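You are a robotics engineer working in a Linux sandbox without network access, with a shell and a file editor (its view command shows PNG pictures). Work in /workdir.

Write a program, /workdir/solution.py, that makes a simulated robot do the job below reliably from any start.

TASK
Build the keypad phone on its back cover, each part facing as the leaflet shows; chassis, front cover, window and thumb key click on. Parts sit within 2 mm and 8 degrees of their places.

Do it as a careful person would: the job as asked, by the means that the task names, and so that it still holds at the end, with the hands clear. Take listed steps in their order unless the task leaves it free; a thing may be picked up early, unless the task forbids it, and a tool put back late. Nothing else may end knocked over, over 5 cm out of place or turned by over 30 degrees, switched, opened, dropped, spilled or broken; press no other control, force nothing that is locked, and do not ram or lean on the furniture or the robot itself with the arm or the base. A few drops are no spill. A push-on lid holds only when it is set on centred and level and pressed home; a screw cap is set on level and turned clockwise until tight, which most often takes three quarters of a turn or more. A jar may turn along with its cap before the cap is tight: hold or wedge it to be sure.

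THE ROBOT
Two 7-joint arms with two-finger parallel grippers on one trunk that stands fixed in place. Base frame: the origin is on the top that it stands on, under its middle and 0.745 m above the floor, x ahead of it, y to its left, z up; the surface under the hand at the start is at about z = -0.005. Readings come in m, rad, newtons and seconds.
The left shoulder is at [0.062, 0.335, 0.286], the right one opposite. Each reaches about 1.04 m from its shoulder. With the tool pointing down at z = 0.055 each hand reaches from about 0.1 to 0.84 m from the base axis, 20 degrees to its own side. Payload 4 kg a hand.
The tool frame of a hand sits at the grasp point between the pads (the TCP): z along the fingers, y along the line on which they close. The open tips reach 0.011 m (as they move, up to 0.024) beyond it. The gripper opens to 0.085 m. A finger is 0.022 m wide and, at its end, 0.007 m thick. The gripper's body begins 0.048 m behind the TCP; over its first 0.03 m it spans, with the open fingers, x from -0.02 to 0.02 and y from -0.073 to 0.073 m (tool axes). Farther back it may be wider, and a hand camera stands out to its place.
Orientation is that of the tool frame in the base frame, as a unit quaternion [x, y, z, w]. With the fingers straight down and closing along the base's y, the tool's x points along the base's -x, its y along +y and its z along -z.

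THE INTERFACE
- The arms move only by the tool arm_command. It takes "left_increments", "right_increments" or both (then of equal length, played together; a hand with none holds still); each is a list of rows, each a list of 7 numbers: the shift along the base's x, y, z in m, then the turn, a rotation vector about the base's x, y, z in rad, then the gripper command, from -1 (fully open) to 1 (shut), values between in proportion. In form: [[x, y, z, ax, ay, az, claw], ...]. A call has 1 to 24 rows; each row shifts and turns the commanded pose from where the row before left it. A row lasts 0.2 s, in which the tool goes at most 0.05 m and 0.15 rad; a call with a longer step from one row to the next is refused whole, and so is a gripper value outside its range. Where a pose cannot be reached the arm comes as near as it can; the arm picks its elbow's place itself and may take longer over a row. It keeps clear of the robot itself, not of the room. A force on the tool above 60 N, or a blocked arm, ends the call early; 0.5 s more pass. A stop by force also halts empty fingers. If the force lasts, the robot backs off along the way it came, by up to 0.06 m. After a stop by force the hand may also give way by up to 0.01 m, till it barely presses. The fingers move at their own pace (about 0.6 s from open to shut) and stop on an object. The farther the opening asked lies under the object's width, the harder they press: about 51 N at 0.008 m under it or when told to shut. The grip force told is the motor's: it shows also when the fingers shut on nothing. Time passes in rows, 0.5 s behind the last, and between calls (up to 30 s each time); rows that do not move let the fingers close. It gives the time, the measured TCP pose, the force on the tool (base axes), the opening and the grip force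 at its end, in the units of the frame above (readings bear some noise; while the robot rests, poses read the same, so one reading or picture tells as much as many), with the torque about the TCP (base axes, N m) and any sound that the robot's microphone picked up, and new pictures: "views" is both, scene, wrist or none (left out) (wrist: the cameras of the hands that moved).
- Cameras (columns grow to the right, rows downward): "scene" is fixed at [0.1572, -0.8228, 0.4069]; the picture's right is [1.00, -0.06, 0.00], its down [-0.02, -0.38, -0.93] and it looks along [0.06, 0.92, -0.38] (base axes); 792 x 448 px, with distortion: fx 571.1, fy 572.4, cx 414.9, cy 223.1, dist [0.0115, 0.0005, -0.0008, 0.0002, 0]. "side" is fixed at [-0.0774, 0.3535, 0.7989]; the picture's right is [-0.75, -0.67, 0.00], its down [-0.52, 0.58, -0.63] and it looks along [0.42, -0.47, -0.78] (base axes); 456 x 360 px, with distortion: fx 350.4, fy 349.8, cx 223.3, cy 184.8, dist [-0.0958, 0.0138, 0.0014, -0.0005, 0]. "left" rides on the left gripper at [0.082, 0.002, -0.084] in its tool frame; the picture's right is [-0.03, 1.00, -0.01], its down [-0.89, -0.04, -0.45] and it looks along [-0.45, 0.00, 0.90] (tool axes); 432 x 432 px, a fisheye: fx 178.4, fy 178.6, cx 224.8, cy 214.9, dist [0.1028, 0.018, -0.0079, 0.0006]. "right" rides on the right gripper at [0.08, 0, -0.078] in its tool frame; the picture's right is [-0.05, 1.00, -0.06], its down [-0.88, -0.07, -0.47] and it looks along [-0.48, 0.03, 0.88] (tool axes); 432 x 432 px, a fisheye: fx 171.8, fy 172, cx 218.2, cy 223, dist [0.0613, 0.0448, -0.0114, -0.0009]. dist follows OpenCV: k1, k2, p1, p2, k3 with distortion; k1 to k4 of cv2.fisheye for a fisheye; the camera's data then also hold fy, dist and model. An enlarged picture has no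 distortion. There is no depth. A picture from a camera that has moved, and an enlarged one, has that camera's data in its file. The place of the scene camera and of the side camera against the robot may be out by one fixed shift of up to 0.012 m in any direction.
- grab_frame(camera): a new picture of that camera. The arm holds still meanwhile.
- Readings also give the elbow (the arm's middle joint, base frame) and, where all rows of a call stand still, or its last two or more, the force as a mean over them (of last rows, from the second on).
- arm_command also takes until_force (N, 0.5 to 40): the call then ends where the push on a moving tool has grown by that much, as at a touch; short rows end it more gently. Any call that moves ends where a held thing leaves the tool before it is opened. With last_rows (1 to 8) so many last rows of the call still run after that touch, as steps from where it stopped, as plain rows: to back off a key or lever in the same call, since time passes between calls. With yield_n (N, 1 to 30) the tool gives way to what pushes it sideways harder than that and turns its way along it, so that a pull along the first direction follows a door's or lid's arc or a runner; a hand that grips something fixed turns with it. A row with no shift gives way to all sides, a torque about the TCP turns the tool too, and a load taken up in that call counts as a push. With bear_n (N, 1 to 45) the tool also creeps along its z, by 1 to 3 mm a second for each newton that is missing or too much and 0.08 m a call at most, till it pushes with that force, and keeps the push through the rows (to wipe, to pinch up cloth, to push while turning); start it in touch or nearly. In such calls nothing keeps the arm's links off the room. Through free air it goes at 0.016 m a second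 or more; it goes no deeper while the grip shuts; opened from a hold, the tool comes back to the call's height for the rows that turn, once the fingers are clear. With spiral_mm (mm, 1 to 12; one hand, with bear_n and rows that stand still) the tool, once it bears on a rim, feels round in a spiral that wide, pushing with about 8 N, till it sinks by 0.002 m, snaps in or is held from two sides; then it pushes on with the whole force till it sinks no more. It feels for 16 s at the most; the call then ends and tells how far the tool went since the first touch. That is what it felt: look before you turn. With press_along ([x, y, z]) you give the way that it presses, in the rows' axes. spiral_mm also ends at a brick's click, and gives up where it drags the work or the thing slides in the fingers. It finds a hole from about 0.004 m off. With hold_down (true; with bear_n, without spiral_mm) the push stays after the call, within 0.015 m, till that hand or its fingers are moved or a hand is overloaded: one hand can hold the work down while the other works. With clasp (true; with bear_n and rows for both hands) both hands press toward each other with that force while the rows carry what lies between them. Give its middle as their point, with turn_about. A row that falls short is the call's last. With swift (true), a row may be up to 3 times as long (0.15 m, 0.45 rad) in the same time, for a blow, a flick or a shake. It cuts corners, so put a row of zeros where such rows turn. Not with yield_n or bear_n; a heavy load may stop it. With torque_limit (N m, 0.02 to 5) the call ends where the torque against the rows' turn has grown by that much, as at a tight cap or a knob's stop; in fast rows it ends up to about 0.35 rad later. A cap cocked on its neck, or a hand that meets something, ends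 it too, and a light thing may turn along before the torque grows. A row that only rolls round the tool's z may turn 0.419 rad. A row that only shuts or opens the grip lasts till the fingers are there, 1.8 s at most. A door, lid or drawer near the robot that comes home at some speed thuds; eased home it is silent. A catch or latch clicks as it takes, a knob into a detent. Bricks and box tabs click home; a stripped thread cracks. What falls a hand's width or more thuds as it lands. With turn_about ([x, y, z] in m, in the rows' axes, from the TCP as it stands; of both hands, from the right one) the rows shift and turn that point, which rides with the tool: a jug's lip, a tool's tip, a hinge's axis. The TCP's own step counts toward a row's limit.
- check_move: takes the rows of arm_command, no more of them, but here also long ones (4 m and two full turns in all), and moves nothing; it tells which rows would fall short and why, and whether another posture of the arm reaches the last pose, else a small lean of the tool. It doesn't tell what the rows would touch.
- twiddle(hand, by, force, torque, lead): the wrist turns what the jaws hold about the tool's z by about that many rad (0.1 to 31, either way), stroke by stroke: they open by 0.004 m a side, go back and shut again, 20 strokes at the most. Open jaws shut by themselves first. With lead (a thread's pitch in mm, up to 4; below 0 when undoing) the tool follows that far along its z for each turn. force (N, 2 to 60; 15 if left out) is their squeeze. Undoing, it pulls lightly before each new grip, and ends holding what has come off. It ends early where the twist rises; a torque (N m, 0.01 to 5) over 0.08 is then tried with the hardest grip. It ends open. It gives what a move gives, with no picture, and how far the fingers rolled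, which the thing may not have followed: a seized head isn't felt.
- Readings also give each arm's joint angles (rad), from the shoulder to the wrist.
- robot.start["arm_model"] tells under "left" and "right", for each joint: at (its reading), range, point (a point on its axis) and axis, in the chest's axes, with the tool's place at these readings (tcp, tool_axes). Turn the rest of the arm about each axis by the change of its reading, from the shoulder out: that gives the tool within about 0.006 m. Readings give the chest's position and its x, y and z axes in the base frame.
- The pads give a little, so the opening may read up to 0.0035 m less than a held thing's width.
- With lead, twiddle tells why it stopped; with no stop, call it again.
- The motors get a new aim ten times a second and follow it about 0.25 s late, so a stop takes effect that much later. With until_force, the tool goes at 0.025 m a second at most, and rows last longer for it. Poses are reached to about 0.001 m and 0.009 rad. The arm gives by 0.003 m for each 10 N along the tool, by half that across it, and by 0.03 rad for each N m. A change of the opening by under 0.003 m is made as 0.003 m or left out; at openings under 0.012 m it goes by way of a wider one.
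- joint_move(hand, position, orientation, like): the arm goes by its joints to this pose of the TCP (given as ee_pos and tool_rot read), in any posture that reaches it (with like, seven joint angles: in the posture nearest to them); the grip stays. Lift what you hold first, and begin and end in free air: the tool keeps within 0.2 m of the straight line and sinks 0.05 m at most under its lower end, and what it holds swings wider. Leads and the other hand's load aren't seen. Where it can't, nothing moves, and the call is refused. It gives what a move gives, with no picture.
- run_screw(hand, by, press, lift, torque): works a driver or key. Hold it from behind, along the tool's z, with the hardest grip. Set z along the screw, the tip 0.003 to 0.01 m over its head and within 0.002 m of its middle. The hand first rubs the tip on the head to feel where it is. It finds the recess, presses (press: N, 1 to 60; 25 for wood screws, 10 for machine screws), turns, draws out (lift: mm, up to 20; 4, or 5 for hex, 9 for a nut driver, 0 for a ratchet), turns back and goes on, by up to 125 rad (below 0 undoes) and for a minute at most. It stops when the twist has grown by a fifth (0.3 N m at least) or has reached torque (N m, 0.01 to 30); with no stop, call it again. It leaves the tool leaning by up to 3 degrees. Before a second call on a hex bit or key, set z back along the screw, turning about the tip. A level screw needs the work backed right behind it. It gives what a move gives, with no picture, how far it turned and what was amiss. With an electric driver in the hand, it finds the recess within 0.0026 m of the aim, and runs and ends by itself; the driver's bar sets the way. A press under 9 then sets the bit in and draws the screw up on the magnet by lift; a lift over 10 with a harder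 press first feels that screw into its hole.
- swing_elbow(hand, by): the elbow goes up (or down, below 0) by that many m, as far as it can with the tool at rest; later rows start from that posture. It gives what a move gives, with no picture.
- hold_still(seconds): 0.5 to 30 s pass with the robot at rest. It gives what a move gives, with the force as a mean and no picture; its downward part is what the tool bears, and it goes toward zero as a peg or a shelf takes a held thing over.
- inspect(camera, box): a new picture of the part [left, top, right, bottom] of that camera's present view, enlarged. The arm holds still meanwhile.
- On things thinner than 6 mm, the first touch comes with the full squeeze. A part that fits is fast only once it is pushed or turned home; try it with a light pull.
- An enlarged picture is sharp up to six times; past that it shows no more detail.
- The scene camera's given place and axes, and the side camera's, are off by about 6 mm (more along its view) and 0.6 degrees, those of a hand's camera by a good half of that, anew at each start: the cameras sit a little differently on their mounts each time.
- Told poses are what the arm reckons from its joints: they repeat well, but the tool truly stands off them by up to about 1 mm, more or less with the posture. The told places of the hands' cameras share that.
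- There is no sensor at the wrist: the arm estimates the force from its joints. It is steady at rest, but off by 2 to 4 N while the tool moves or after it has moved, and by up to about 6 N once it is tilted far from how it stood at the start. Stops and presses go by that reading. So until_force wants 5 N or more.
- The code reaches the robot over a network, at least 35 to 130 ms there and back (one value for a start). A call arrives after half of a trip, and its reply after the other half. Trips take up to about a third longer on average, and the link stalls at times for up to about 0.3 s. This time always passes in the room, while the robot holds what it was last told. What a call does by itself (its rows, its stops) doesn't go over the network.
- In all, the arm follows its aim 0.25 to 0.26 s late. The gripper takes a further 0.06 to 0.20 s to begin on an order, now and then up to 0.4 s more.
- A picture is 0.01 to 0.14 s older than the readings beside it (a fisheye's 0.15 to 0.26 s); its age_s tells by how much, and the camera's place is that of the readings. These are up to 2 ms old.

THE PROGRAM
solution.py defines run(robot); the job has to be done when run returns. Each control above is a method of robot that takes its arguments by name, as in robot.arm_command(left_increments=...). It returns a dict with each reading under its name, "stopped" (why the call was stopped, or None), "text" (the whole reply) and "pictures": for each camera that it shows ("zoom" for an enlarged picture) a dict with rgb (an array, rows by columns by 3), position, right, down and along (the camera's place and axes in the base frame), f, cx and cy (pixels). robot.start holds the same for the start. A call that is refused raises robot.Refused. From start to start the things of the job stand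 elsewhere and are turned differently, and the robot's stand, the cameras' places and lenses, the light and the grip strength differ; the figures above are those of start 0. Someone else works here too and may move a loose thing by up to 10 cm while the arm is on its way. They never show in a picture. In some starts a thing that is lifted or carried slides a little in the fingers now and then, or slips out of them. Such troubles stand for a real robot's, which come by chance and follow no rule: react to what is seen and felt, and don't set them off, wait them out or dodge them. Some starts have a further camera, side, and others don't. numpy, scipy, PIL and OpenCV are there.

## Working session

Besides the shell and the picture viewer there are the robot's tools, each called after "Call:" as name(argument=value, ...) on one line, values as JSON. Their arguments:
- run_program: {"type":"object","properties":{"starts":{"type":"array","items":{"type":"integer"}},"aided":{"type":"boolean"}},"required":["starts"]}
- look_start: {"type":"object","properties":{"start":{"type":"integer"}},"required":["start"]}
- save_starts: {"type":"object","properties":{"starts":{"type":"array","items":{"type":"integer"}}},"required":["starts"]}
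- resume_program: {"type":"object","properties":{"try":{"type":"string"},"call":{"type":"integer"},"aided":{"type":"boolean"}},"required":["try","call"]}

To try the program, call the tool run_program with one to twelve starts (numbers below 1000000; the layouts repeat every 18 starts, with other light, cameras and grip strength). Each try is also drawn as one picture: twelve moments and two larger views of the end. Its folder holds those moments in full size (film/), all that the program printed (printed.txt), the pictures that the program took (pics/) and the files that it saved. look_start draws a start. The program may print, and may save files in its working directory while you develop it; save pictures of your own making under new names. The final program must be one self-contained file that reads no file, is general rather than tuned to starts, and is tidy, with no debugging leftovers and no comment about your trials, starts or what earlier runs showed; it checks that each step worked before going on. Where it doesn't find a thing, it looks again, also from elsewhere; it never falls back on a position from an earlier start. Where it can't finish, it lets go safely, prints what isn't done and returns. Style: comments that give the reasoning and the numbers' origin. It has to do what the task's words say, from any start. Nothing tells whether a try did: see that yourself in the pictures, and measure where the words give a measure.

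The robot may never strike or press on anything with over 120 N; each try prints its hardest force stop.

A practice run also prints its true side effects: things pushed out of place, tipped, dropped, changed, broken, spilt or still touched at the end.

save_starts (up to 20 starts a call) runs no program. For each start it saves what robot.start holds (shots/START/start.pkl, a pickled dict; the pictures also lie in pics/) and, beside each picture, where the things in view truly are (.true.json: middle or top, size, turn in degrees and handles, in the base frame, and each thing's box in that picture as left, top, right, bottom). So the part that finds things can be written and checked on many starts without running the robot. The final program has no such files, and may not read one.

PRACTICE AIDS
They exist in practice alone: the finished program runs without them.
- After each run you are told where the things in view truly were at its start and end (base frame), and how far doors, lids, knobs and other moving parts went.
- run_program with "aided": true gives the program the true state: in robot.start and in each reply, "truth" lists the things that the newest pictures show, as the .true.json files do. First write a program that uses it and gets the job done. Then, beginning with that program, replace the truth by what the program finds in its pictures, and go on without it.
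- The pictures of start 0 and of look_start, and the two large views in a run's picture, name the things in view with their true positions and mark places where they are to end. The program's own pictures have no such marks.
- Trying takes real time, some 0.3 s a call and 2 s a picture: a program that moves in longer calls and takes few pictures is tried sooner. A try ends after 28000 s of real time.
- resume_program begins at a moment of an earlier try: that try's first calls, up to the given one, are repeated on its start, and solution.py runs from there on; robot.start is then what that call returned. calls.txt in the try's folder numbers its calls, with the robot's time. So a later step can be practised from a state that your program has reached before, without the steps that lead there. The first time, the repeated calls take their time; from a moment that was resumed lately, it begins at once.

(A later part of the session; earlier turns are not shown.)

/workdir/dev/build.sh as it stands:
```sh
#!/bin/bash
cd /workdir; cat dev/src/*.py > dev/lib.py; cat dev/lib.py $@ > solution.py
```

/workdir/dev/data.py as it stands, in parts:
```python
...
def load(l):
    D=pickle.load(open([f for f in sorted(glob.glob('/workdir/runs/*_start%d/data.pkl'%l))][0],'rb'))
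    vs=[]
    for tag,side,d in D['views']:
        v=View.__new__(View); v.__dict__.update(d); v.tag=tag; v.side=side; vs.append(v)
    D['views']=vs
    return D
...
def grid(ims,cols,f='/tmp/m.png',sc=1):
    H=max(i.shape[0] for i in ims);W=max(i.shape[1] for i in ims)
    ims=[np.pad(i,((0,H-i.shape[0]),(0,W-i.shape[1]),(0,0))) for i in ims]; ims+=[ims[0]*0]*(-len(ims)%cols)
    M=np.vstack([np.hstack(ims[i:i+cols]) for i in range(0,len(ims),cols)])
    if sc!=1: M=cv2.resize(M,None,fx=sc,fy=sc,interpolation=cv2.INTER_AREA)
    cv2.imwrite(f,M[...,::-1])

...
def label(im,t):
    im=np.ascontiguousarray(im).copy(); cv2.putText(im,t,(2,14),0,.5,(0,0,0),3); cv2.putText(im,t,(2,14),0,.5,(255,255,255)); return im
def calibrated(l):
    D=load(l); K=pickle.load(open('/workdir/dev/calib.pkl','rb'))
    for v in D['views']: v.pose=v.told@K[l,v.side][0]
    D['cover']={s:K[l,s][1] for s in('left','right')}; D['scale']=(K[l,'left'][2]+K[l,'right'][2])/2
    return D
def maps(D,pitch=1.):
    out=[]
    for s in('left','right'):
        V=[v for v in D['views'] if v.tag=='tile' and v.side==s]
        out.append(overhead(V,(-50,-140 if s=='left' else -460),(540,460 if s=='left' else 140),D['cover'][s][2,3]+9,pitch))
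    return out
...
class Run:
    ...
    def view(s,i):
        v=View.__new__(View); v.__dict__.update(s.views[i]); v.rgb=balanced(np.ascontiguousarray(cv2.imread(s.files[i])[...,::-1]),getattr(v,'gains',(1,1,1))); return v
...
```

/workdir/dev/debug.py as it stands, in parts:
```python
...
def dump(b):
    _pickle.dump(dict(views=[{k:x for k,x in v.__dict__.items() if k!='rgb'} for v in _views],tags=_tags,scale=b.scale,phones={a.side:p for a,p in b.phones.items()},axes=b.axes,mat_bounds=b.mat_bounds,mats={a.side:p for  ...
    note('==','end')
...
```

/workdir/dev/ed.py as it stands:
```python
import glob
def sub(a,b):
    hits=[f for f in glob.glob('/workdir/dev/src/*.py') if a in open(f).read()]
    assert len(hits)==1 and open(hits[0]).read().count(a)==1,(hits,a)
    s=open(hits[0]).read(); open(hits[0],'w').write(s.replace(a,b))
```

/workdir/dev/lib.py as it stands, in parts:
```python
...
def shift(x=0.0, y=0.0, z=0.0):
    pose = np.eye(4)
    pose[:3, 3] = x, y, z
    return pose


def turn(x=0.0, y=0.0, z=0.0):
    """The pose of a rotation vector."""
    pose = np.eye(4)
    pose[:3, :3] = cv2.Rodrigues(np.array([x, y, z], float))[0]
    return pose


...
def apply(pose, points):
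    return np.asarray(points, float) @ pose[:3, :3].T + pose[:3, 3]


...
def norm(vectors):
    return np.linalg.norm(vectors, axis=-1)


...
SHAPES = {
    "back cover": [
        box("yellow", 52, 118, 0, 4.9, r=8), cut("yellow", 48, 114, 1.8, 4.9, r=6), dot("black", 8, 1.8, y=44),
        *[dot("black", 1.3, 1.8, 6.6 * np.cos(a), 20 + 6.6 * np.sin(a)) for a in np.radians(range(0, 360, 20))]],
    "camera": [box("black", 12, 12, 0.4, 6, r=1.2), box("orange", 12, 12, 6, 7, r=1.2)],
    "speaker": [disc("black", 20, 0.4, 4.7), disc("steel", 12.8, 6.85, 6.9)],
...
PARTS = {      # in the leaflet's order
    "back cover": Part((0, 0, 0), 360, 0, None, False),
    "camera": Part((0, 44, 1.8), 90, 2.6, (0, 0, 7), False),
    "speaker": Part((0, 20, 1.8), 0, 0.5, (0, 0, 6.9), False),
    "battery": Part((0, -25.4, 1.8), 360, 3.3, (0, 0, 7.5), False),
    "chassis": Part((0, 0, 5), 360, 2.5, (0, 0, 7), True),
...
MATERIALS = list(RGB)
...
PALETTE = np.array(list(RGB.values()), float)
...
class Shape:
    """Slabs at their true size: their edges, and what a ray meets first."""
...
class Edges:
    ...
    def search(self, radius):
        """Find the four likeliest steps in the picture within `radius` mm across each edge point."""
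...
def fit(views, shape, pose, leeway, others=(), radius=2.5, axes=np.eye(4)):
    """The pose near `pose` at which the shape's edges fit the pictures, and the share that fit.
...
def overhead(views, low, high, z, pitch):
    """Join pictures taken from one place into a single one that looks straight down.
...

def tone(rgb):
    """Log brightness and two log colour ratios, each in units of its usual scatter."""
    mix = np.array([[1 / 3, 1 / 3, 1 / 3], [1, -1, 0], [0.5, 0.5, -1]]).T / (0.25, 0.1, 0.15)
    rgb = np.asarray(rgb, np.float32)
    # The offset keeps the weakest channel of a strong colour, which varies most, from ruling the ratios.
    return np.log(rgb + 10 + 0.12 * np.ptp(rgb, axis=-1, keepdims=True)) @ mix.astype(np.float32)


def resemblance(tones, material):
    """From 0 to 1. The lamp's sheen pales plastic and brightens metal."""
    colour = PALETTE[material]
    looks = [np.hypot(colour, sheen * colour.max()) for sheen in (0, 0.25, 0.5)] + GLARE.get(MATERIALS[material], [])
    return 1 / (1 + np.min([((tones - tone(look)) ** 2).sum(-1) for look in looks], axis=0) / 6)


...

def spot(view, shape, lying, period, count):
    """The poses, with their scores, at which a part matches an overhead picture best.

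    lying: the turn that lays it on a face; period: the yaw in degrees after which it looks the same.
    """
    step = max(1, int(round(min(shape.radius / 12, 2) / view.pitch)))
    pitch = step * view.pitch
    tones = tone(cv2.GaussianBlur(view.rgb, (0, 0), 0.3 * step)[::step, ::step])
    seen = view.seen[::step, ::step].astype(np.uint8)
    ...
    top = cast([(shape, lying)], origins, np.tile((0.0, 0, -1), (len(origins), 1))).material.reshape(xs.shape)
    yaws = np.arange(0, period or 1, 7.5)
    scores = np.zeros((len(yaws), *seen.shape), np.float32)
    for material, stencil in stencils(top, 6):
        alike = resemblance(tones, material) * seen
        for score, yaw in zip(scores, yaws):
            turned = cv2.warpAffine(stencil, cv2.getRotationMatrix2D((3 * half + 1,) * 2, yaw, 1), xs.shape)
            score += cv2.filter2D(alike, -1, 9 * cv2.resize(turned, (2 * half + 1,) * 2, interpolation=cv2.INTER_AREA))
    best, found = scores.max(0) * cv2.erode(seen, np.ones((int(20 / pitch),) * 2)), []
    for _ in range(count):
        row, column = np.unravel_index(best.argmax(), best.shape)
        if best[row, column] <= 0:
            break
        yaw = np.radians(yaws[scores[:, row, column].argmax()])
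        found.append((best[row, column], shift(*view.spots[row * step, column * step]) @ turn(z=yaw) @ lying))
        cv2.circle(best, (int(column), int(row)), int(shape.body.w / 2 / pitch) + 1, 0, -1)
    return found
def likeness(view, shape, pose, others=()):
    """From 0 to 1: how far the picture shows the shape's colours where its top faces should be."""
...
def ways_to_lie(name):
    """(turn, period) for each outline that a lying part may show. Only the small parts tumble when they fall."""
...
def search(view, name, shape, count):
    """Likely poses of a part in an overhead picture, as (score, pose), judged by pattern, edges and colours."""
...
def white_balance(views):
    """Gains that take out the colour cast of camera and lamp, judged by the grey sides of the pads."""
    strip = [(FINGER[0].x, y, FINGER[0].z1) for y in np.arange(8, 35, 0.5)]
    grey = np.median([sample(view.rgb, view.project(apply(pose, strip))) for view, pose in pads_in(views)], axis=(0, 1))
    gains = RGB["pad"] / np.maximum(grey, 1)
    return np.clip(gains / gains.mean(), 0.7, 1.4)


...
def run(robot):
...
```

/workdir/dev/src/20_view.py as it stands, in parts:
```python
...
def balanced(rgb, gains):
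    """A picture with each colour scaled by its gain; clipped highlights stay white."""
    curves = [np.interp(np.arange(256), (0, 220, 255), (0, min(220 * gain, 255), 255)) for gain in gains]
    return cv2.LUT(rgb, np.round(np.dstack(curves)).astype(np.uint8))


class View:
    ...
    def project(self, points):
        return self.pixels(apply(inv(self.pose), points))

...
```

```bash
cd /workdir && grep -v "spot\|servo" runs/034_start102/log.txt | head -60 | cut -c1-210
```

```text
ARM right
gains right [1.08 0.98 0.94]
cover right [-3.  -3.5  0.9 -0.3  0.2 -0.1] [176.1  19.7  -4.7   0.1   0.  -45.8] 1.0130 [0.65 0.63 0.61 0.7  0.79 0.61 0.85 0.78] 0.5256303226107416 0.19985650610404296
mat [-106.62 -294.53  131.03  270.31]
ARM left
gains left [1.05 0.98 0.96]
cover left [ 1.9  1.4  0.6  0.  -0.1 -0. ] [176.2  19.5  -4.7   0.2   0.1 -45.7] 1.0148 [0.78 0.63 0.7  0.66 0.86 0.88 0.77 0.76] 0.5041370382428618 0.21841192510430243
== camera t=192 @74
ARM right
   no way right [122.41 206.72  79.01] [14.28  0.  ] right hand would fall short: row 2, 3, 4, 5, 6, 7 (row 2: the arm would meet the other arm; short by 0.004 m a
 look camera [ 72.16 253.68  -0.7 ] 0.73 [ 73.6 252.4   2.    0.   -0.   44.4] #0
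   no way right [ 74.81 251.15  30.23] [134.39  20.03] right hand would fall short: row 2, 3, 4, 5, 6, 7, 8, 9, 10 (row 2: the arm would meet the other arm; short by
   no way right [ 74.81 251.15  30.23] [134.39  20.03] right hand would fall short: row 13, 14, 15 (row 13: the arm would meet the robot's body; short by 0.004 m and
   no way right [ 72.46 251.18  30.23] [44.39 20.02] right hand would fall short: row 2, 3, 4, 5 (row 2: the arm would meet the robot's body; short by 0.02 m and 0
   no way right [ 72.46 251.18  30.23] [44.39 20.02] right hand would fall short: row 13, 14, 15 (row 13: the arm would meet the robot's body; short by 0.019 m and
   no way right [ 71.76 254.28  29.96] [134.39  10.03] right hand would fall short: row 2, 3, 4, 5, 6, 7, 8, 9, 10, 11 (row 2: the arm would meet the other arm; shor
   no way right [ 71.76 254.28  29.96] [134.39  10.03] right hand would fall short: row 13, 14, 15 (row 13: the arm would meet the robot's body; short by 0.016 m and
   no way right [ 75.59 254.24  29.96] [44.39 10.02] right hand would fall short: row 2, 3, 4, 5 (row 2: the arm would meet the robot's body; short by 0.02 m and 0
   no way right [ 75.59 254.24  29.96] [44.39 10.02] right hand would fall short: row 13, 14, 15 (row 13: the arm would meet the robot's body; short by 0.031 m and
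   no way right [ 75.59 254.24  29.96] [-135.61   10.02] right hand would fall short: row 2, 3, 4, 5, 6, 7, 8 (row 2: the arm would meet the other arm; short by 0.002 
   no way right [ 75.59 254.24  29.96] [-135.61   10.02] right hand would fall short: row 13, 14, 15 (row 13: the arm would meet the other arm; short by 0.039 m and 0.
   no way right [ 69.37 248.15  29.73] [44.39 30.02] right hand would fall short: row 2, 3, 4, 5 (row 2: the arm would meet the robot's body; short by 0.019 m and 
   no way right [ 69.37 248.15  29.73] [44.39 30.02] right hand would fall short: row 13, 14, 15 (row 13: the arm would meet the robot's body; short by 0.016 m and
   no way right [ 72.46 251.18  30.23] [-135.61   20.02] right hand would fall short: row 2, 3, 4, 5, 6, 7, 8 (row 2: the arm would meet the other arm; short by 0.002 
   no way right [ 72.46 251.18  30.23] [-135.61   20.02] right hand would fall short: row 13, 14, 15 (row 13: the arm would meet the other arm; short by 0.029 m and 0.
   no way right [ 77.84 248.06  29.73] [134.39  30.03] right hand would fall short: row 2, 3, 4, 5, 6, 7, 8, 9, 10 (row 2: the arm would meet the other arm; short by
   no way right [ 77.84 248.06  29.73] [134.39  30.03] right hand would fall short: row 14, 15 (row 14: the arm would meet the robot's body; short by 0.005 m and 0.0
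   no way right [121.9 206.4 380. ] [14.25  0.51] right hand would fall short: row 2 (row 2: the arm would meet the other arm; short by 0.169 m and 0.0 rad; ano
TROUBLE camera the right arm finds no way to grip it @107
== camera t=224 @107
   no way right [123.89 205.39  79.01] [14.28  0.  ] right hand would fall short: row 2, 3, 4, 5, 6, 7 (row 2: the arm would meet the other arm; short by 0.002 m a
 look camera [ 73.65 252.35  -0.7 ] 0.74 [ 73.6 252.4   1.9   0.   -0.   44.4] #2
   no way right [ 74.76 251.16  30.19] [134.35  20.03] right hand would fall short: row 3, 4, 5, 6, 7, 8, 9, 10, 11 (row 3: the arm would meet the other arm; short b
   no way right [ 74.76 251.16  30.19] [134.35  20.03] right hand would fall short: row 13, 14, 15 (row 13: the arm would meet the robot's body; short by 0.004 m and
   no way right [ 72.4  251.19  30.19] [44.35 20.01] right hand would fall short: row 2, 3, 4, 5 (row 2: the arm would meet the robot's body; short by 0.019 m and 
   no way right [ 72.4  251.19  30.19] [44.35 20.01] right hand would fall short: row 13, 14, 15 (row 13: the arm would meet the robot's body; short by 0.02 m and 
   no way right [ 71.7  254.29  29.93] [134.35  10.03] right hand would fall short: row 3, 4, 5, 6, 7, 8, 9, 10, 11 (row 3: the arm would meet the other arm; short b
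   no way right [ 71.7  254.29  29.93] [134.35  10.03] right hand would fall short: row 13, 14, 15 (row 13: the arm would meet the robot's body; short by 0.017 m and
   no way right [ 75.53 254.25  29.93] [44.35 10.01] right hand would fall short: row 2, 3, 4, 5 (row 2: the arm would meet the robot's body; short by 0.02 m and 0
   no way right [ 75.53 254.25  29.93] [44.35 10.01] right hand would fall short: row 13, 14, 15 (row 13: the arm would meet the robot's body; short by 0.032 m and
   no way right [ 75.53 254.25  29.93] [-135.65   10.01] right hand would fall short: row 2, 3, 4, 5, 6, 7, 8 (row 2: the arm would meet the other arm; short by 0.002 
   no way right [ 75.53 254.25  29.93] [-135.65   10.01] right hand would fall short: row 13, 14, 15 (row 13: the arm would meet the other arm; short by 0.039 m and 0.
   no way right [ 69.31 248.17  29.7 ] [44.35 30.01] right hand would fall short: row 2, 3, 4, 5 (row 2: the arm would meet the robot's body; short by 0.019 m and 
   no way right [ 69.31 248.17  29.7 ] [44.35 30.01] right hand would fall short: row 13, 14, 15 (row 13: the arm would meet the robot's body; short by 0.017 m and
   no way right [ 72.4  251.19  30.19] [-135.65   20.01] right hand would fall short: row 3, 4, 5, 6, 7, 8 (row 3: the arm would meet the other arm; short by 0.016 m a
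   no way right [ 72.4  251.19  30.19] [-135.65   20.01] right hand would fall short: row 13, 14, 15 (row 13: the arm would meet the other arm; short by 0.032 m and 0.
   no way right [ 77.78 248.07  29.69] [134.35  30.03] right hand would fall short: row 2, 3, 4, 5, 6, 7, 8, 9, 10 (row 2: the arm would meet the other arm; short by
   no way right [ 77.78 248.07  29.69] [134.35  30.03] right hand would fall short: row 14, 15 (row 14: the arm would meet the robot's body; short by 0.007 m and 0.0
   no way right [ 69.31 248.17  29.7 ] [-135.65   30.01] right hand would fall short: row 3, 4, 5, 6, 7, 8 (row 3: the arm would meet the other arm; short by 0.014 m a
   no way right [ 69.31 248.17  29.7 ] [-135.65   30.01] right hand would fall short: row 13, 14, 15 (row 13: the arm would meet the robot's body; short by 0.017 m and
   no way right [ 77.78 248.07  29.69] [-45.65  30.03] right hand would fall short: row 4, 5, 6 (row 4: the arm would meet the other arm; short by 0.014 m and 0.244 
   no way right [ 77.78 248.07  29.69] [-45.65  30.03] right hand would fall short: row 13, 14, 15 (row 13: the arm would meet the robot's body; short by 0.007 m and
   no way right [ 71.7  254.29  29.93] [-45.65  10.03] right hand would fall short: row 3, 4, 5, 6 (row 3: the arm would meet the other arm; short by 0.026 m and 0.3
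   no way right [ 71.7  254.29  29.93] [-45.65  10.03] right hand would fall short: row 13, 14, 15 (row 13: the arm would meet the robot's body; short by 0.048 m and
   no way right [ 74.76 251.16  30.19] [-45.65  20.03] right hand would fall short: row 3, 4, 5, 6 (row 3: the arm would meet the other arm; short by 0.024 m and 0.3
   no way right [ 74.76 251.16  30.19] [-45.65  20.03] right hand would fall short: row 13, 14, 15 (row 13: the arm would meet the robot's body; short by 0.029 m and
   no way right [ 70.73 249.56  28.9 ] [44.35  0.03] right hand would fall short: row 2, 3, 4, 5 (row 2: the arm would meet the robot's body; short by 0.019 m and 
   no way right [ 70.73 249.56  28.9 ] [44.35  0.03] right hand would fall short: row 13, 14, 15 (row 13: the arm would meet the robot's body; short by 0.033 m and
   no way right [ 70.73 249.56  28.9 ] [-135.65    0.03] right hand would fall short: row 2, 3, 4, 5, 6, 7, 8 (row 2: the arm would meet the other arm; short by 0.002 
   no way right [ 70.73 249.56  28.9 ] [-135.65    0.03] right hand would fall short: row 13, 14, 15 (row 13: the arm would meet the robot's body; short by 0.038 m and
```

```bash
cd /workdir && cat > dev/t129.py <<'E'
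from data import *
R=Run('034_start129'); T=[R.view(j) for j in range(4,22)]
M=[overhead(vs,(-60,145*sg-345),(570,145*sg+345),12,1.) for sg,vs in((1,T[:9]),(-1,T[9:]))]
sh=Shape(SHAPES['battery'],R.scale); ims=[]
for m in M:
    p=shift(329,52,9.3)@turn(z=np.radians(-92)); c=m.project(apply(p,sh.middle)).astype(int)
    cr=lambda a:cv2.resize(a[c[1]-90:c[1]+180,c[0]-180:c[0]+60],None,fx=1.6,fy=1.6)
    ims+=[cr(m.rgb),cr(np.dstack([(resemblance(tone(m.rgb),MATERIALS.index(k))*255).astype(np.uint8) for k in('gold','gold','blue')]))]
    print([(round(float(s),2),np.round(q[:2,3])) for s,q in spot(m,sh,np.eye(4),360,12)])
    q,share=fit([m],sh,p,[2,2,5,.03,.03,.08],radius=3); print(share,likeness(m,sh,q),m.rgb[c[1]+10,c[0]],m.rgb[c[1]+40,c[0]])
grid(ims,4)
E
dev/py dev/t129.py
```

```text
[(0.29, array([224., 198.])), (0.26, array([204., -94.])), (0.23, array([190., 236.])), (0.23, array([226., -96.])), (0.22, array([186., -92.])), (0.21, array([252., -96.])), (0.2, array([154., 210.])), (0.2, array([188., 170.])), (0.19, array([152., -26.])), (0.19, array([352., 198.])), (0.19, array([172., 182.])), (0.19, array([148., -44.]))]
0.4967559913810132 0.8915099319865283 [186 198 242] [111 133 168]
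[(0.39, array([226., 200.])), (0.26, array([ 204., -102.])), (0.24, array([ 226., -100.])), (0.24, array([186., -96.])), (0.21, array([152., -30.])), (0.2, array([152., -64.])), (0.2, array([188., 166.])), (0.2, array([252., -98.])), (0.19, array([210.,   0.])), (0.19, array([258.,  -2.])), (0.18, array([242., 142.])), (0.18, array([152.,  82.]))]
0.5327848334426296 0.9495344927625189 [153 168 225] [ 99 120 151]
```

View /tmp/m.png

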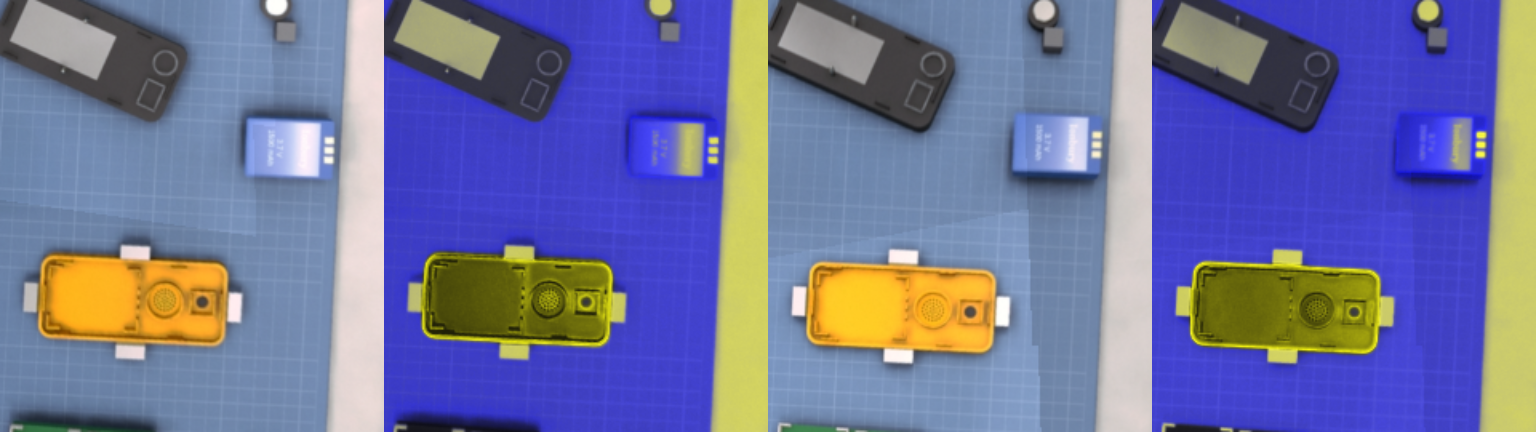

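```bash
cd /workdir && cat dev/layouts.py | head -20; cat dev/spot_test.py; cat > dev/mkbench.py <<'E'
from data import *
from cast import side_of
import json
NAMES={'phone battery':'battery','loudspeaker':'speaker','camera module':'camera','buzzer motor':'buzzer','main board':'board','screen module':'screen','screen window':'window'}
B={}
TR={l:{n:(1000*np.array(t['centre']),t['yaw'],t['tilt']) for n,t in load(l)['truth'].items() if n in PARTS} for l in range(18)}
for l in range(18):
    D=calibrated(l)
    for s in('left','right'):
        g=white_balance([v for v in D['views'] if v.tag=='finger' and v.side==s])
        for v in D['views']:
            if v.side==s and v.tag=='tile': v.rgb=balanced(v.rgb,g)
    B['c%d'%l]=dict(maps=maps(D),scale=D['scale'],truth=TR[l],phone=D['cover']['right'])
for d in sorted(glob.glob('/workdir/runs/0*/meta.pkl')):
    r=d.split('/')[-2]
    if int(r[:3])<17: continue
    R=Run(r); st=int(r.split('start')[1]); 
    if not R.phones or len(R.files)<30: continue
    T=[R.view(j) for j in range(4,22)]
    if not hasattr(T[0],'gains'):
        g=white_balance([R.view(j) for j in range(4)])
        for v in T: v.rgb=balanced(v.rgb,g)
    ph=B['c%d'%(st%18)]['phone']
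    B[str(st)]=dict(maps=[overhead(vs,(-60,145*sg-345),(570,145*sg+345),ph[2,3]+9,1.) for sg,vs in((1,T[:9]),(-1,T[9:]))],scale=R.scale,truth=TR[st%18],phone=ph,bounds=R.mat_bounds)
for b in B.values():
    for m in b['maps']: m.spots=m.spots.astype(np.float32)
import os; os.makedirs('/tmp/bench',exist_ok=True)
for k,b in B.items(): pickle.dump(b,open('/tmp/bench/%s.pkl'%k,'wb'))
print(len(B),list(B))
ims=[]
for k,b in B.items():
    m=b['maps'][0]; c=m.project(b['truth']['battery'][0]); ims.append(label(cv2.resize(cv2.getRectSubPix(m.rgb,(90,70),tuple(map(float,c))),None,fx=1.5,fy=1.5),k))
grid(ims,11)
E
dev/py dev/mkbench.py
```

```text
import json,pickle,glob,os,numpy as np,cv2
S=sorted(int(x) for x in os.listdir('shots'))
names=['back cover','phone battery','loudspeaker','camera module','chassis','buzzer motor','earpiece','main board','screen module','keypad','front cover','screen window','thumb key']
def truth(s):
    T={}
    for f in glob.glob(f'shots/{s}/pics/*.true.json'):
        for t in json.load(open(f))['things']: T[t['name']]=t
    return T
if __name__=='__main__':
  tiles=[]
  for l in range(18):
    Ts=[truth(s) for s in S if s%18==l]
    T={}
    for t in Ts: T.update(t)
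    var={n:np.ptp([t[n]['centre'] for t in Ts if n in t],axis=0).max() for n in names}
    print(l,[(n,[t[n]['tilt'] for t in Ts if n in t]) for n in names if any(t[n]['tilt']>1 for t in Ts if n in t)],{n:round(float(v),3) for n,v in var.items() if v>0.0025},[('side' in pickle.load(open(f'shots/{s}/start.pkl','rb'))['pictures']) for s in S if s%18==l])
    im=np.full((400,560,3),255,np.uint8); k=640
    px=lambda p:(int(280-(p[1]-0.02)*k),int(380-p[0]*k))
    for n,t in T.items():
        a=np.radians(t['yaw']); R=np.array([[np.cos(a),-np.sin(a)],[np.sin(a),np.cos(a)]])
from data import *
import json
from multiprocessing import Pool
def one(l):
    if isinstance(l,int):
        D=calibrated(l); M=maps(D); sc=D['scale']; T=D['truth']
    else:
        R=Run(l); sc=R.scale; T=load(int(l.split('start')[1])%18)['truth']
        M=[overhead([R.view(i) for i in I],(-60,145*s-345),(570,145*s+345),R.axes[2,3]+9,1.) for s,I in((1,range(4,13)),(-1,range(13,22)))]
    out={}
    for n in SHAPES:
        sh=Shape(SHAPES[n],1 if n=='back cover' else sc); c=sorted([c for m in M for c in search(m,n,sh,14 if sh.round else 4)],key=lambda c:-c[0]); p=1000*np.array(T[n]['centre'])
        mid=lambda k: apply(k[1],sh.middle)
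        tr=[k for k in c if norm((mid(k)-p)[:2])<9]
        def free(q): return all(outside(Shape(SHAPES[m][:1],sc).body,apply(inv(tpose(T[m])),q))>(12 if m=='back cover' else 3) for m in SHAPES)
        fr=[k for k in c if norm((mid(k)-p)[:2])>=9 and free(mid(k))][:1]
        out[n]=(tr[0][0] if tr else 0,fr[0][0] if fr else 0)
    return out
L=list(range(18))+['018_start%d'%s for s in(18,19,20,21,23,24,25,26)]
cv2.setNumThreads(1)
with Pool(2) as P: O=P.map(one,L)
for n in SHAPES:
    r=np.array([o[n] for o in O]); k=np.argsort(r[:,0])[:4]
    print('%-12s'%n,'median %d'%(100*np.median(r[:,0])),'low',' '.join('%d:%d'%(i,100*r[i,0]) for i in k),'| free max %d'%(100*r[:,1].max()),'lose',np.flatnonzero(r[:,0]<r[:,1]+.02))
51 ['c0', 'c1', 'c2', 'c3', 'c4', 'c5', 'c6', 'c7', 'c8', 'c9', 'c10', 'c11', 'c12', 'c13', 'c14', 'c15', 'c16', 'c17', '12', '4', '9', '18', '19', '20', '21', '23', '24', '25', '26', '28', '29', '31', '32', '33', '34', '35', '36', '37', '40', '42', '44', '45', '48', '102', '118', '120', '128', '129', '159', '177', '179']
```

View /tmp/m.png

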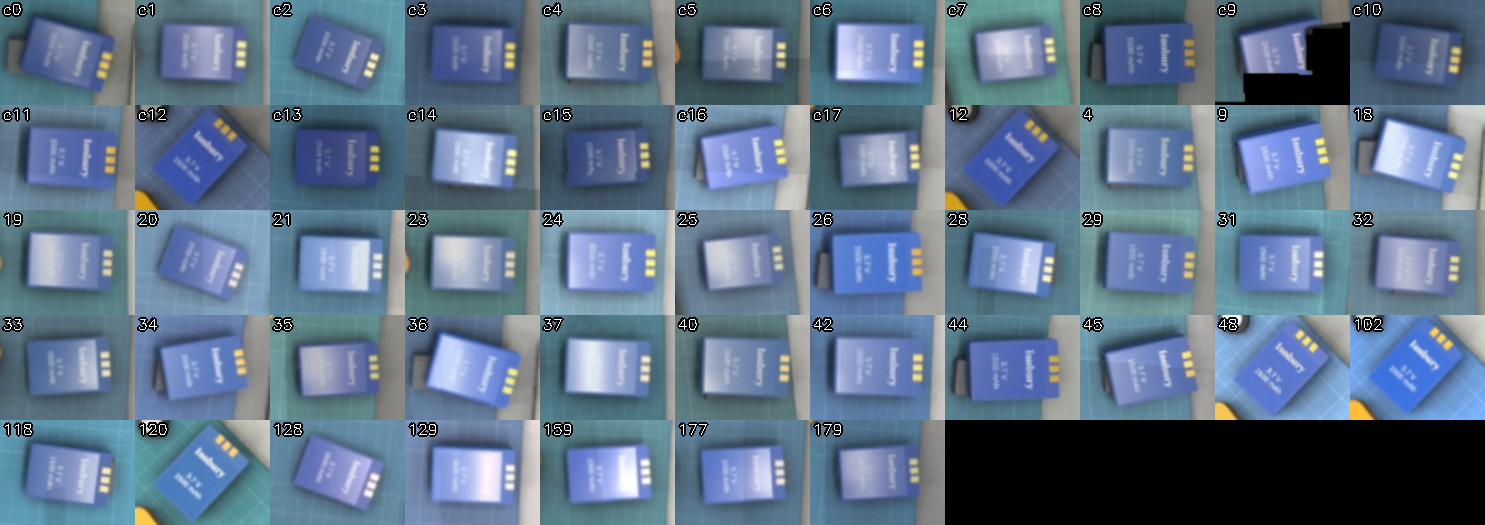

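```bash
cd /workdir; cat > dev/_e.py <<'E'
from ed import sub
sub('''def spot(view, shape''','''def grain(image, faint):
    """The direction of an image's edges as two maps (cosine and sine of twice the angle), fading below the slope `faint`."""
    dx, dy = (cv2.Sobel(image, -1, *order).reshape(*image.shape[:2], -1) / 8 for order in ((1, 0), (0, 1)))
    strength = (dx * dx + dy * dy).sum(2) + faint ** 2
    return (dx * dx - dy * dy).sum(2) / strength, (2 * dx * dy).sum(2) / strength


def spot(view, shape''')
sub('''    best, found = scores.max(0)''','''    # Glare, or a mat of the part's own hue, can wipe out the colours' contrast; the edges remain.
    grains = [cv2.GaussianBlur(part, (0, 0), 0.7) * cv2.erode(seen, np.ones((5, 5))) for part in grain(tones, FAINT)]
    for score, yaw in zip(scores, yaws):
        turned = cv2.warpAffine(tone(PALETTE[top]), cv2.getRotationMatrix2D((3 * half + 1,) * 2, yaw, 1), xs.shape, borderMode=cv2.BORDER_REPLICATE)
        pattern = grain(cv2.resize(turned, (2 * half + 1,) * 2, interpolation=cv2.INTER_AREA), 1.0)
        match = sum(cv2.filter2D(a, -1, b) for a, b in zip(grains, pattern)) / np.hypot(*pattern).sum()
        score[:] = MIX(score, match)
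    best, found = scores.max(0)''')
sub("def tone(rgb):","FAINT=0.3\nMIX=lambda c,e:c\ndef tone(rgb):")
E
dev/py dev/_e.py && dev/build.sh dev/debug.py; cat > dev/rank.py <<'E'
from data import *
from multiprocessing import Pool
CF={'col':(.3,lambda c,e:c),'e.2':(.2,lambda c,e:e),'e.4':(.4,lambda c,e:e),'c+e.2':(.2,lambda c,e:c+e),'c+e.4':(.4,lambda c,e:c+e),'c+2e.3':(.3,lambda c,e:c+2*e)}
def one(f):
    b=pickle.load(open(f,'rb')); out={}
    for n in SHAPES:
        sh=Shape(SHAPES[n],1 if n=='back cover' else b['scale']); p,_,tl=b['truth'][n]
        m=b['maps'][int(p[1]<0)]
        for k,(lib.FAINT,lib.MIX) in CF.items():
            c=spot(m,sh,*ways_to_lie(n)[2 if tl>60 else 0],20); d=[norm((apply(q,sh.middle)-p)[:2])<9 for s,q in c]
            r=d.index(True) if any(d) else 20
            out[n,k]=(r,c[r][0]/max(s for (s,q),x in zip(c,d) if not x) if r<20 else 0)
    return out
F=sorted(glob.glob('/tmp/bench/*.pkl')); cv2.setNumThreads(1)
with Pool(2) as P: O=P.map(one,F)
for n in SHAPES:
    print('%-11s'%n,*['%s %s m%.2f/%.2f |'%(k,sorted(o[n,k][0] for o in O)[-3:],np.percentile([o[n,k][1] for o in O],10),np.median([o[n,k][1] for o in O])) for k in CF])
E
time dev/py dev/rank.py
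```

```text
Still running in the background as job /tmp/bash_jobs.1000/5b56b5df5b11 (pid 9507).
```

```bash
cd /workdir && grep -n "TROUBLE\|^ARM\|grasp\|held\|grip" runs/034_start102/log.txt | cut -c1-150; cat dev/tr.sh; grep -n "blocked" runs/034_start102/trace.txt | cut -c1-230
```

```text
1:ARM right
17:ARM left
21:ARM right
41:TROUBLE camera the right arm finds no way to grip it @107
80:TROUBLE camera the right arm finds no way to grip it @154
123:TROUBLE camera the right arm finds no way to grip it @205
125:ARM left
128:TROUBLE camera stopped in row 17 (left hand): the arm was blocked (arm near the robot's body); the commanded pose is now the measured one @216
131:TROUBLE camera stopped in row 8 (left hand): the arm was blocked (arm near the robot's body); the commanded pose is now the measured one @219
136:TROUBLE camera stopped in row 19 (left hand): the arm was blocked (upper arm on something outside); the commanded pose is now the measured one @22
140:TROUBLE camera stopped in row 4 (left hand): the arm was blocked (upper arm on something outside); the commanded pose is now the measured one @233
150:TROUBLE camera stopped in row 11 (left hand): the arm was blocked (upper arm on something outside); the commanded pose is now the measured one @26
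154:TROUBLE camera stopped in row 4 (left hand): the arm was blocked; the commanded pose is now the measured one @273
211: grasp 7.7 turn room 4 hold [ 4.11  0.   19.1 ] yaw,lean [145.61  22.98]
213:  grip 8.8 of 12.2 [ 2.2  1.9 -2.5 -0.4  0.5 -0.1] [ 2.2 -3.4 17.6] @473
214:TROUBLE camera the fingers closed to 8.8 mm instead of 12.2 @474
225:TROUBLE camera stopped in row 15 (left hand): the arm was blocked (upper arm on something outside); the commanded pose is now the measured one @50
290: grasp 11.2 turn room 4 hold [ 4.11  0.   19.1 ] yaw,lean [146.63  23.13]
292:TROUBLE camera it has been moved @733
303:TROUBLE camera the left arm finds no way to grip it @752
318:TROUBLE camera the left arm finds no way to grip it @774
320:ARM right
338: grasp 10.6 seat room 4 hold [ 8.58  0.   26.83] yaw,lean [134.33  30.02]
340:  grip 12.0 of 12.2 [-0.1 -0.5  0.3 -0.1  0.1  0.2] [ 1.9 -0.7 -0.4] @808
342:  held 0.09 [-0. -0. -0. -0.  0.  0.] slid 0.70 2.2 [ 0.8  0.2  2.2  0.   0.6 -0. ]
343:TROUBLE camera it has slid in the fingers @816
344:   !! None stopped in row 15 (right hand): the held thing left the tool; the commanded pose is now the measured one [215.6  34.1  51.7] [-1.4 -0.9
346:ARM left
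392: grasp 8.4 turn room 4 hold [-9.61  0.   18.45] yaw,lean [-140.9    33.93]
394:TROUBLE camera it has been moved @1009
#!/bin/bash
# tr.sh RUN from to [j]  : trace lines (j keeps joints)
awk -v a=$2 -v b=$3 '$1>=a && $1<=b' /workdir/runs/$1/trace.txt | sed -E "s/(left|right) joints allow.*//; s/ +/ /g; s/\[ /[/g; s/-?0\. /0 /g; s/-?0\.\]/0]/g; s/ t [0-9.]+//" | if [ -z "$4" ]; then sed 's/| \[[^]]*\]//'; else cat; fi | cut -c1-190
54:216 arm l 20 [-16.8 135.3 -32.5] [  0.5  27.  -90.2] 20.2  -> [ 79.5 243.9  54.2] [-1.2  0.7 -0.7] 20.0 0.1 t 233.9 | [ 0.3   0.93 -1.04  2.51  0.76  0.79 -1.24] left joints allow a turn about the tool's z of: [3.142, -2.443] s
56:219 arm l 24 [117.6  20.2 130. ] [  8.9 -15.8 143.3] 80.0  -> [ 89.7 245.8 189.8] [-1.7  0.3 -0.1] 80.0 0.2 t 238.7 | [ 0.32  0.08 -0.5   2.39 -0.1   1.16 -0.23] left joints allow a turn about the tool's z of: [1.222, 0.0] stop
```

View /workdir/runs/034_start102/film.png

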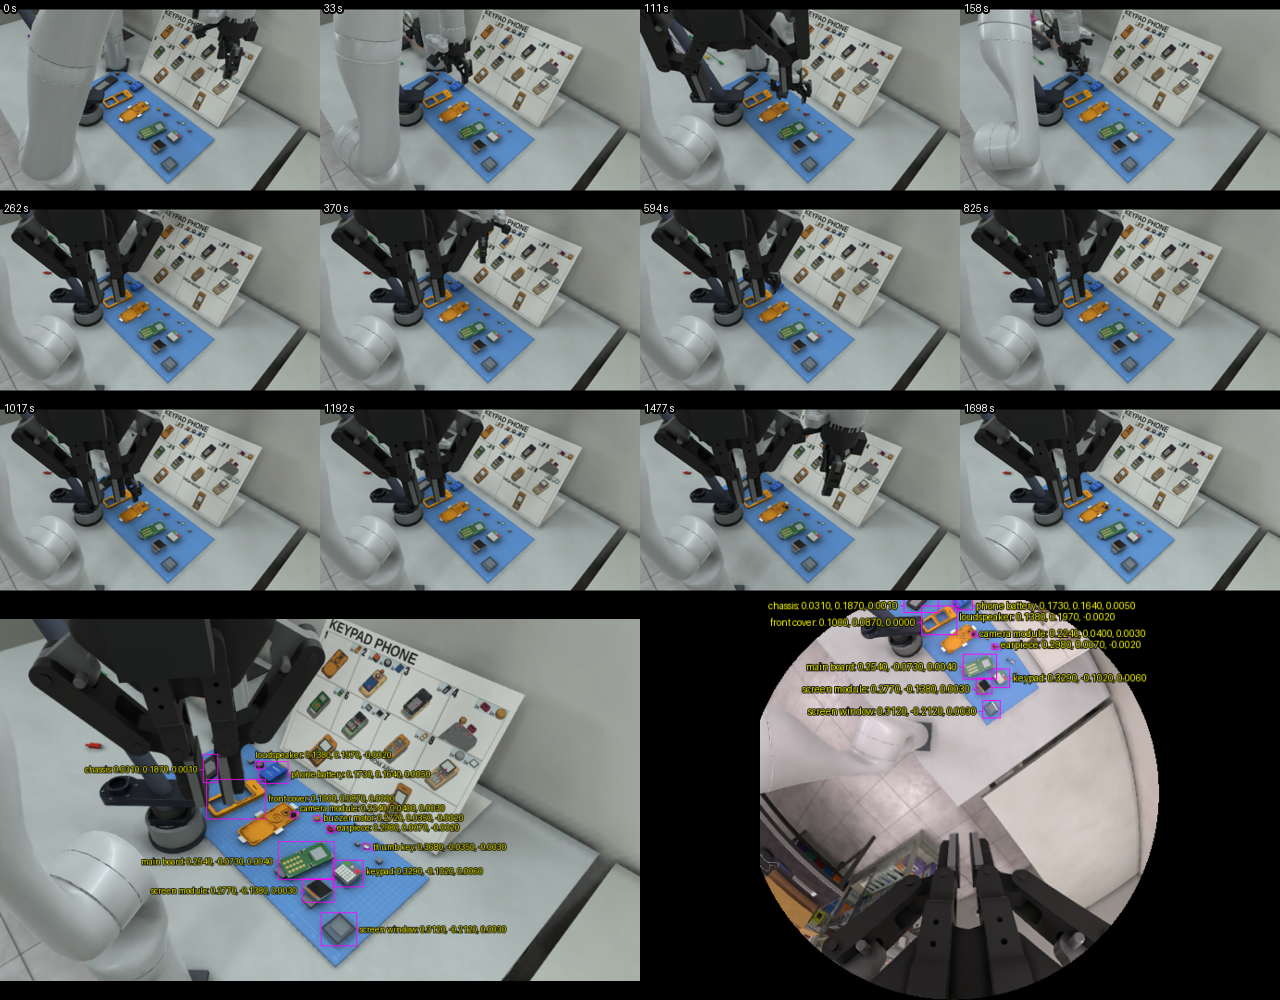

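```bash
cd /workdir && sed -n 124,154p runs/034_start102/log.txt | grep -v "spot [^c]\|spot ch" | cut -c1-140; for n in 216 219 228 229 230 233 265 266 267 268 269 273 507 508 509; do dev/tr.sh 034_start102 $n $n j | cut -c1-150; done; grep -n "TROUBLE" runs/034_start102/log.txt | grep -o "@[0-9]*" | tr '\n' ' '
```

```text
== camera t=294 @205
ARM left
 look camera [ 73.44 252.21  -0.7 ] 0.79 [ 74.  252.2   2.6   0.   -0.   44.2] #6
   !! None stopped in row 17 (left hand): the arm was blocked (arm near the robot's body); the commanded pose is now the measured one [ 79.5
TROUBLE camera stopped in row 17 (left hand): the arm was blocked (arm near the robot's body); the commanded pose is now the measured one @2
== camera t=315 @216
   !! None stopped in row 8 (left hand): the arm was blocked (arm near the robot's body); the commanded pose is now the measured one [ 89.7 
TROUBLE camera stopped in row 8 (left hand): the arm was blocked (arm near the robot's body); the commanded pose is now the measured one @21
== camera t=318 @219
   no way left [214.01 274.35 175.75] [-45.72   0.  ] left hand would fall short: row 2, 3, 4, 5, 6, 7 (row 2: the arm would meet the robot'
 look camera [ 74.   252.25  -0.7 ] 0.80 [ 74.1 252.2   3.    0.   -0.   44.2] #8
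   !! None stopped in row 19 (left hand): the arm was blocked (upper arm on something outside); the commanded pose is now the measured one [
TROUBLE camera stopped in row 19 (left hand): the arm was blocked (upper arm on something outside); the commanded pose is now the measured o
== camera t=336 @229
   no way left [213.96 274.38 175.73] [-45.72   0.  ] left hand would fall short: row 3, 4, 5, 6, 7 (row 3: the arm would meet the robot's b
   !! None stopped in row 4 (left hand): the arm was blocked (upper arm on something outside); the commanded pose is now the measured one [ 
TROUBLE camera stopped in row 4 (left hand): the arm was blocked (upper arm on something outside); the commanded pose is now the measured on
== camera t=338 @233
   no way left [ -21.87 -222.06   82.35] [44.28  0.  ] left hand would fall short: row 4, 5, 6, 7, 8, 9, 10 (row 4: the arm would meet the r
 look camera [  54.28 -281.42   -0.7 ] 0.20 [  69.8 -287.7  -14.5    0.8 -126.9 -126.9] #10
   no way left [ 201.22 -301.61   68.54] [44.28  0.  ] left hand would fall short: row 2, 3, 4, 5 (row 2: the arm would meet the robot's bod
 look camera [  69.71 -284.12  -14.51] 0.22 [  96.4 -293.7    1.3   83.5  -39.6  -39.6] #11
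   no way left [  71.6  -155.92   84.38] [44.28  0.  ] left hand would fall short: row 2, 3, 4, 5 (row 2: the arm would meet the robot's bod
   no way left [ 189.32 -309.28   84.38] [-105.72    0.  ] left hand would fall short: row 3, 4, 5, 6, 7, 8, 9, 10 (row 3: the arm would mee
 look camera [  93.69 -295.94    1.33] 0.31 [ 108.8 -287.6   -1.3  180.     0.4    0. ] #12
   !! None stopped in row 11 (left hand): the arm was blocked (upper arm on something outside); the commanded pose is now the measured one [
TROUBLE camera stopped in row 11 (left hand): the arm was blocked (upper arm on something outside); the commanded pose is now the measured o
== camera t=386 @263
 look camera [269.02 199.97  -0.7 ] 0.27 [270.  194.    1.7   0.    0.   40.2] #13
   !! None stopped in row 4 (left hand): the arm was blocked; the commanded pose is now the measured one [317.4 131.  109.8] [-0.1  0.  -0.4
TROUBLE camera stopped in row 4 (left hand): the arm was blocked; the commanded pose is now the measured one @273
216 arm l 20 [-16.8 135.3 -32.5] [0.5 27. -90.2] 20.2 -> [79.5 243.9 54.2] [-1.2 0.7 -0.7] 20.0 0.1 | [0.3 0.93 -1.04 2.51 0.76 0.79 -1.24] 
219 arm l 24 [117.6 20.2 130 ] [8.9 -15.8 143.3] 80.0 -> [89.7 245.8 189.8] [-1.7 0.3 -0.1] 80.0 0.2 | [0.32 0.08 -0.5 2.39 -0.1 1.16 -0.23] 
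229 arm l 20 [-17.4 136.5 -32.6] [0.7 27.4 -90.2] 20.2 -> [80.3 250.6 53.6] [-0.3 0.8 0.3] 20.0 0.1 | [0.2 1.24 -1.39 2.53 0.94 1.11 -1.63] 
230 arm l 1 [0 0 6.7] [0 0 0] 20.2 -> [80.2 250.9 60.7] [-0.2 0.1 0.2] 20.0 0.1 | [0.19 1.22 -1.41 2.52 0.91 1.12 -1.62] 
233 arm l 24 [95.9 -231.1 115.4] [3.9 -21.9 110.6] 80.0 -> [97.1 206.8 75.5] [0.3 0.9 1.3] 80.3 0.0 | [0.19 1.22 -1.46 2.37 0.83 1.23 -1.5 ] 
265 arm l 24 [-110.1 71.9 -208.3] [4.9 1.6 157.6] 80.0 -> [252.7 128.1 88.8] [-0.9 0.9 -1.2] 80.3 0.0 | [0.42 0.4 -0.48 2.33 0.4 0.48 -1.36] 
266 arm l 5 [-4.8 3.1 -9.1] [0 0.3 6.8] 80.0 -> [248.3 131.1 80.6] [-1.6 1.6 0.1] 80.3 0.0 | [0.48 0.4 -0.42 2.36 0.39 0.43 -1.48] 
269 arm l 24 [70.3 -0.6 4.8] [0.1 0 -150.2] 80.0 -> [317.4 130.9 85.3] [0.1 0.8 0.4] 80.3 0.1 | [-0.09 0.72 -1.09 2.19 0.93 0.81 0.76] 
273 arm l 15 [-7.6 -1.1 244.2] [-2.9 7.8 -44.3] 80.0 -> [317.4 131. 109.8] [-0.1 0 -0.4] 80.3 0.1 | [-0.16 0.69 -1.18 2.16 0.85 0.87 0.89] 
509 arm l 24 [4. 58.6 51.6] [0.1 0 -150.2] 80.0 -> [435.5 48.1 156.4] [-0.3 0.5 1. ] 80.3 0.0 | [0.09 0.73 -0.94 1.64 0.65 1.11 1.16] 
@107 @154 @205 @216 @219 @229 @233 @263 @273 @474 @503 @733 @752 @774 @816 @1009 
```

```bash
cd /workdir
python3 - <<'E'
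import glob,re,numpy as np
for f in sorted(glob.glob('/workdir/runs/0[23][4-9]*/trace.txt')):
    Q={'l':[],'r':[]}
    for l in open(f):
        m=re.search(r'\| \[([^]]*)\]',l); Q[l.split()[2]].append([float(x) for x in m[1].split()])
    print(f.split('/')[3],*['%s n%d q3 p50 %.2f p90 %.2f max %.2f |'%(s,len(q),*np.percentile(np.abs(np.array(q)[:,2]),(50,90,100))) for s,q in Q.items()])
E
cat /tmp/bash_jobs.1000/5b56b5df5b11/stdout
```

```text
024_start20 l n209 q3 p50 0.15 p90 0.59 max 1.07 | r n138 q3 p50 0.11 p90 0.63 max 1.14 |
024_start28 l n265 q3 p50 0.12 p90 0.30 max 0.80 | r n51 q3 p50 0.15 p90 0.82 max 1.27 |
024_start34 l n199 q3 p50 0.16 p90 0.24 max 0.85 | r n171 q3 p50 0.08 p90 0.36 max 0.91 |
024_start35 l n195 q3 p50 0.13 p90 0.23 max 1.59 | r n141 q3 p50 0.05 p90 0.35 max 0.81 |
028_start21 l n287 q3 p50 0.09 p90 0.60 max 1.23 | r n59 q3 p50 0.18 p90 0.84 max 1.51 |
028_start25 l n218 q3 p50 0.02 p90 0.11 max 1.46 | r n112 q3 p50 0.20 p90 0.40 max 0.79 |
028_start29 l n286 q3 p50 0.10 p90 0.73 max 1.34 | r n42 q3 p50 0.05 p90 0.61 max 0.85 |
028_start31 l n232 q3 p50 0.16 p90 0.55 max 0.72 | r n93 q3 p50 0.11 p90 0.42 max 1.49 |
028_start32 l n230 q3 p50 0.12 p90 0.74 max 1.26 | r n188 q3 p50 0.20 p90 0.73 max 1.63 |
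029_start36 l n282 q3 p50 0.08 p90 0.36 max 0.79 | r n51 q3 p50 0.12 p90 0.16 max 1.50 |
029_start37 l n173 q3 p50 0.10 p90 0.65 max 1.28 | r n187 q3 p50 0.11 p90 0.29 max 0.79 |
029_start40 l n649 q3 p50 0.39 p90 0.75 max 1.42 | r n194 q3 p50 0.07 p90 0.34 max 0.81 |
029_start42 l n97 q3 p50 0.11 p90 0.15 max 0.89 | r n240 q3 p50 0.06 p90 0.23 max 1.20 |
029_start44 l n291 q3 p50 0.13 p90 0.56 max 1.32 | r n49 q3 p50 0.08 p90 0.27 max 1.30 |
029_start45 l n177 q3 p50 0.02 p90 0.07 max 0.81 | r n190 q3 p50 0.13 p90 0.71 max 1.53 |
029_start48 l n60 q3 p50 0.07 p90 0.21 max 0.64 | r n374 q3 p50 0.46 p90 0.62 max 1.35 |
034_start102 l n301 q3 p50 0.43 p90 1.09 max 1.87 | r n54 q3 p50 0.15 p90 0.51 max 0.63 |
034_start118 l n306 q3 p50 0.11 p90 0.32 max 0.80 | r n52 q3 p50 0.17 p90 0.82 max 1.15 |
034_start120 l n88 q3 p50 0.06 p90 0.18 max 0.66 | r n287 q3 p50 0.27 p90 0.57 max 1.35 |
034_start128 l n178 q3 p50 0.13 p90 0.19 max 0.85 | r n145 q3 p50 0.11 p90 0.65 max 1.13 |
034_start129 l n439 q3 p50 0.20 p90 1.12 max 2.05 | r n313 q3 p50 0.11 p90 0.71 max 2.13 |
034_start159 l n160 q3 p50 0.15 p90 0.24 max 0.72 | r n172 q3 p50 0.16 p90 0.63 max 0.81 |
034_start177 l n162 q3 p50 0.15 p90 0.23 max 1.06 | r n170 q3 p50 0.14 p90 0.77 max 1.11 |
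034_start179 l n187 q3 p50 0.15 p90 0.25 max 1.29 | r n171 q3 p50 0.08 p90 0.51 max 0.82 |
```

```bash
cd /workdir && cat /tmp/bash_jobs.1000/5b56b5df5b11/stdout; ps aux --sort=-%cpu | head -4 | cut -c1-150; cat dev/py; cat > dev/_t.py <<'E'
from data import *
import time,cProfile,pstats
cv2.setNumThreads(1)
b=pickle.load(open('/tmp/bench/129.pkl','rb'))
def go():
  for n in SHAPES:
    t=time.process_time(); spot(b['maps'][0],Shape(SHAPES[n]),*ways_to_lie(n)[0],20); print(n,round(time.process_time()-t,2),end='; ')
cProfile.run('go()','/tmp/p'); print(); pstats.Stats('/tmp/p').sort_stats('tottime').print_stats(6)
E
dev/py dev/_t.py | cut -c1-250 | grep -v "^$"
```

```text
USER       PID %CPU %MEM    VSZ   RSS TTY      STAT START   TIME COMMAND
#!/bin/bash
PYTHONPATH=$PYTHONPATH:/workdir/dev exec python3 "$@"
back cover 1.45; camera 0.55; speaker 0.28; battery 1.09; chassis 1.29; buzzer 0.2; earpiece 1.32; board 2.31; screen 1.29; keypad 1.59; front cover 1.78; window 0.42; thumb key 0.15; 
Tue Jan  5 05:47:32 2027    /tmp/p
         62471 function calls in 13.757 seconds
   Ordered by: internal time
   List reduced from 196 to 6 due to restriction <6>
   ncalls  tottime  percall  cumtime  percall filename:lineno(function)
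     1847   10.697    0.006   10.697    0.006 {filter2D}
     3613    1.764    0.000    1.764    0.000 {method 'reduce' of 'numpy.ufunc' objects}
       24    0.295    0.012    0.432    0.018 /workdir/dev/lib.py:250(span)
     1448    0.236    0.000    0.236    0.000 {warpAffine}
       13    0.199    0.015   13.706    1.054 /workdir/dev/lib.py:593(spot)
       29    0.120    0.004    0.485    0.017 /workdir/dev/lib.py:569(resemblance)
```

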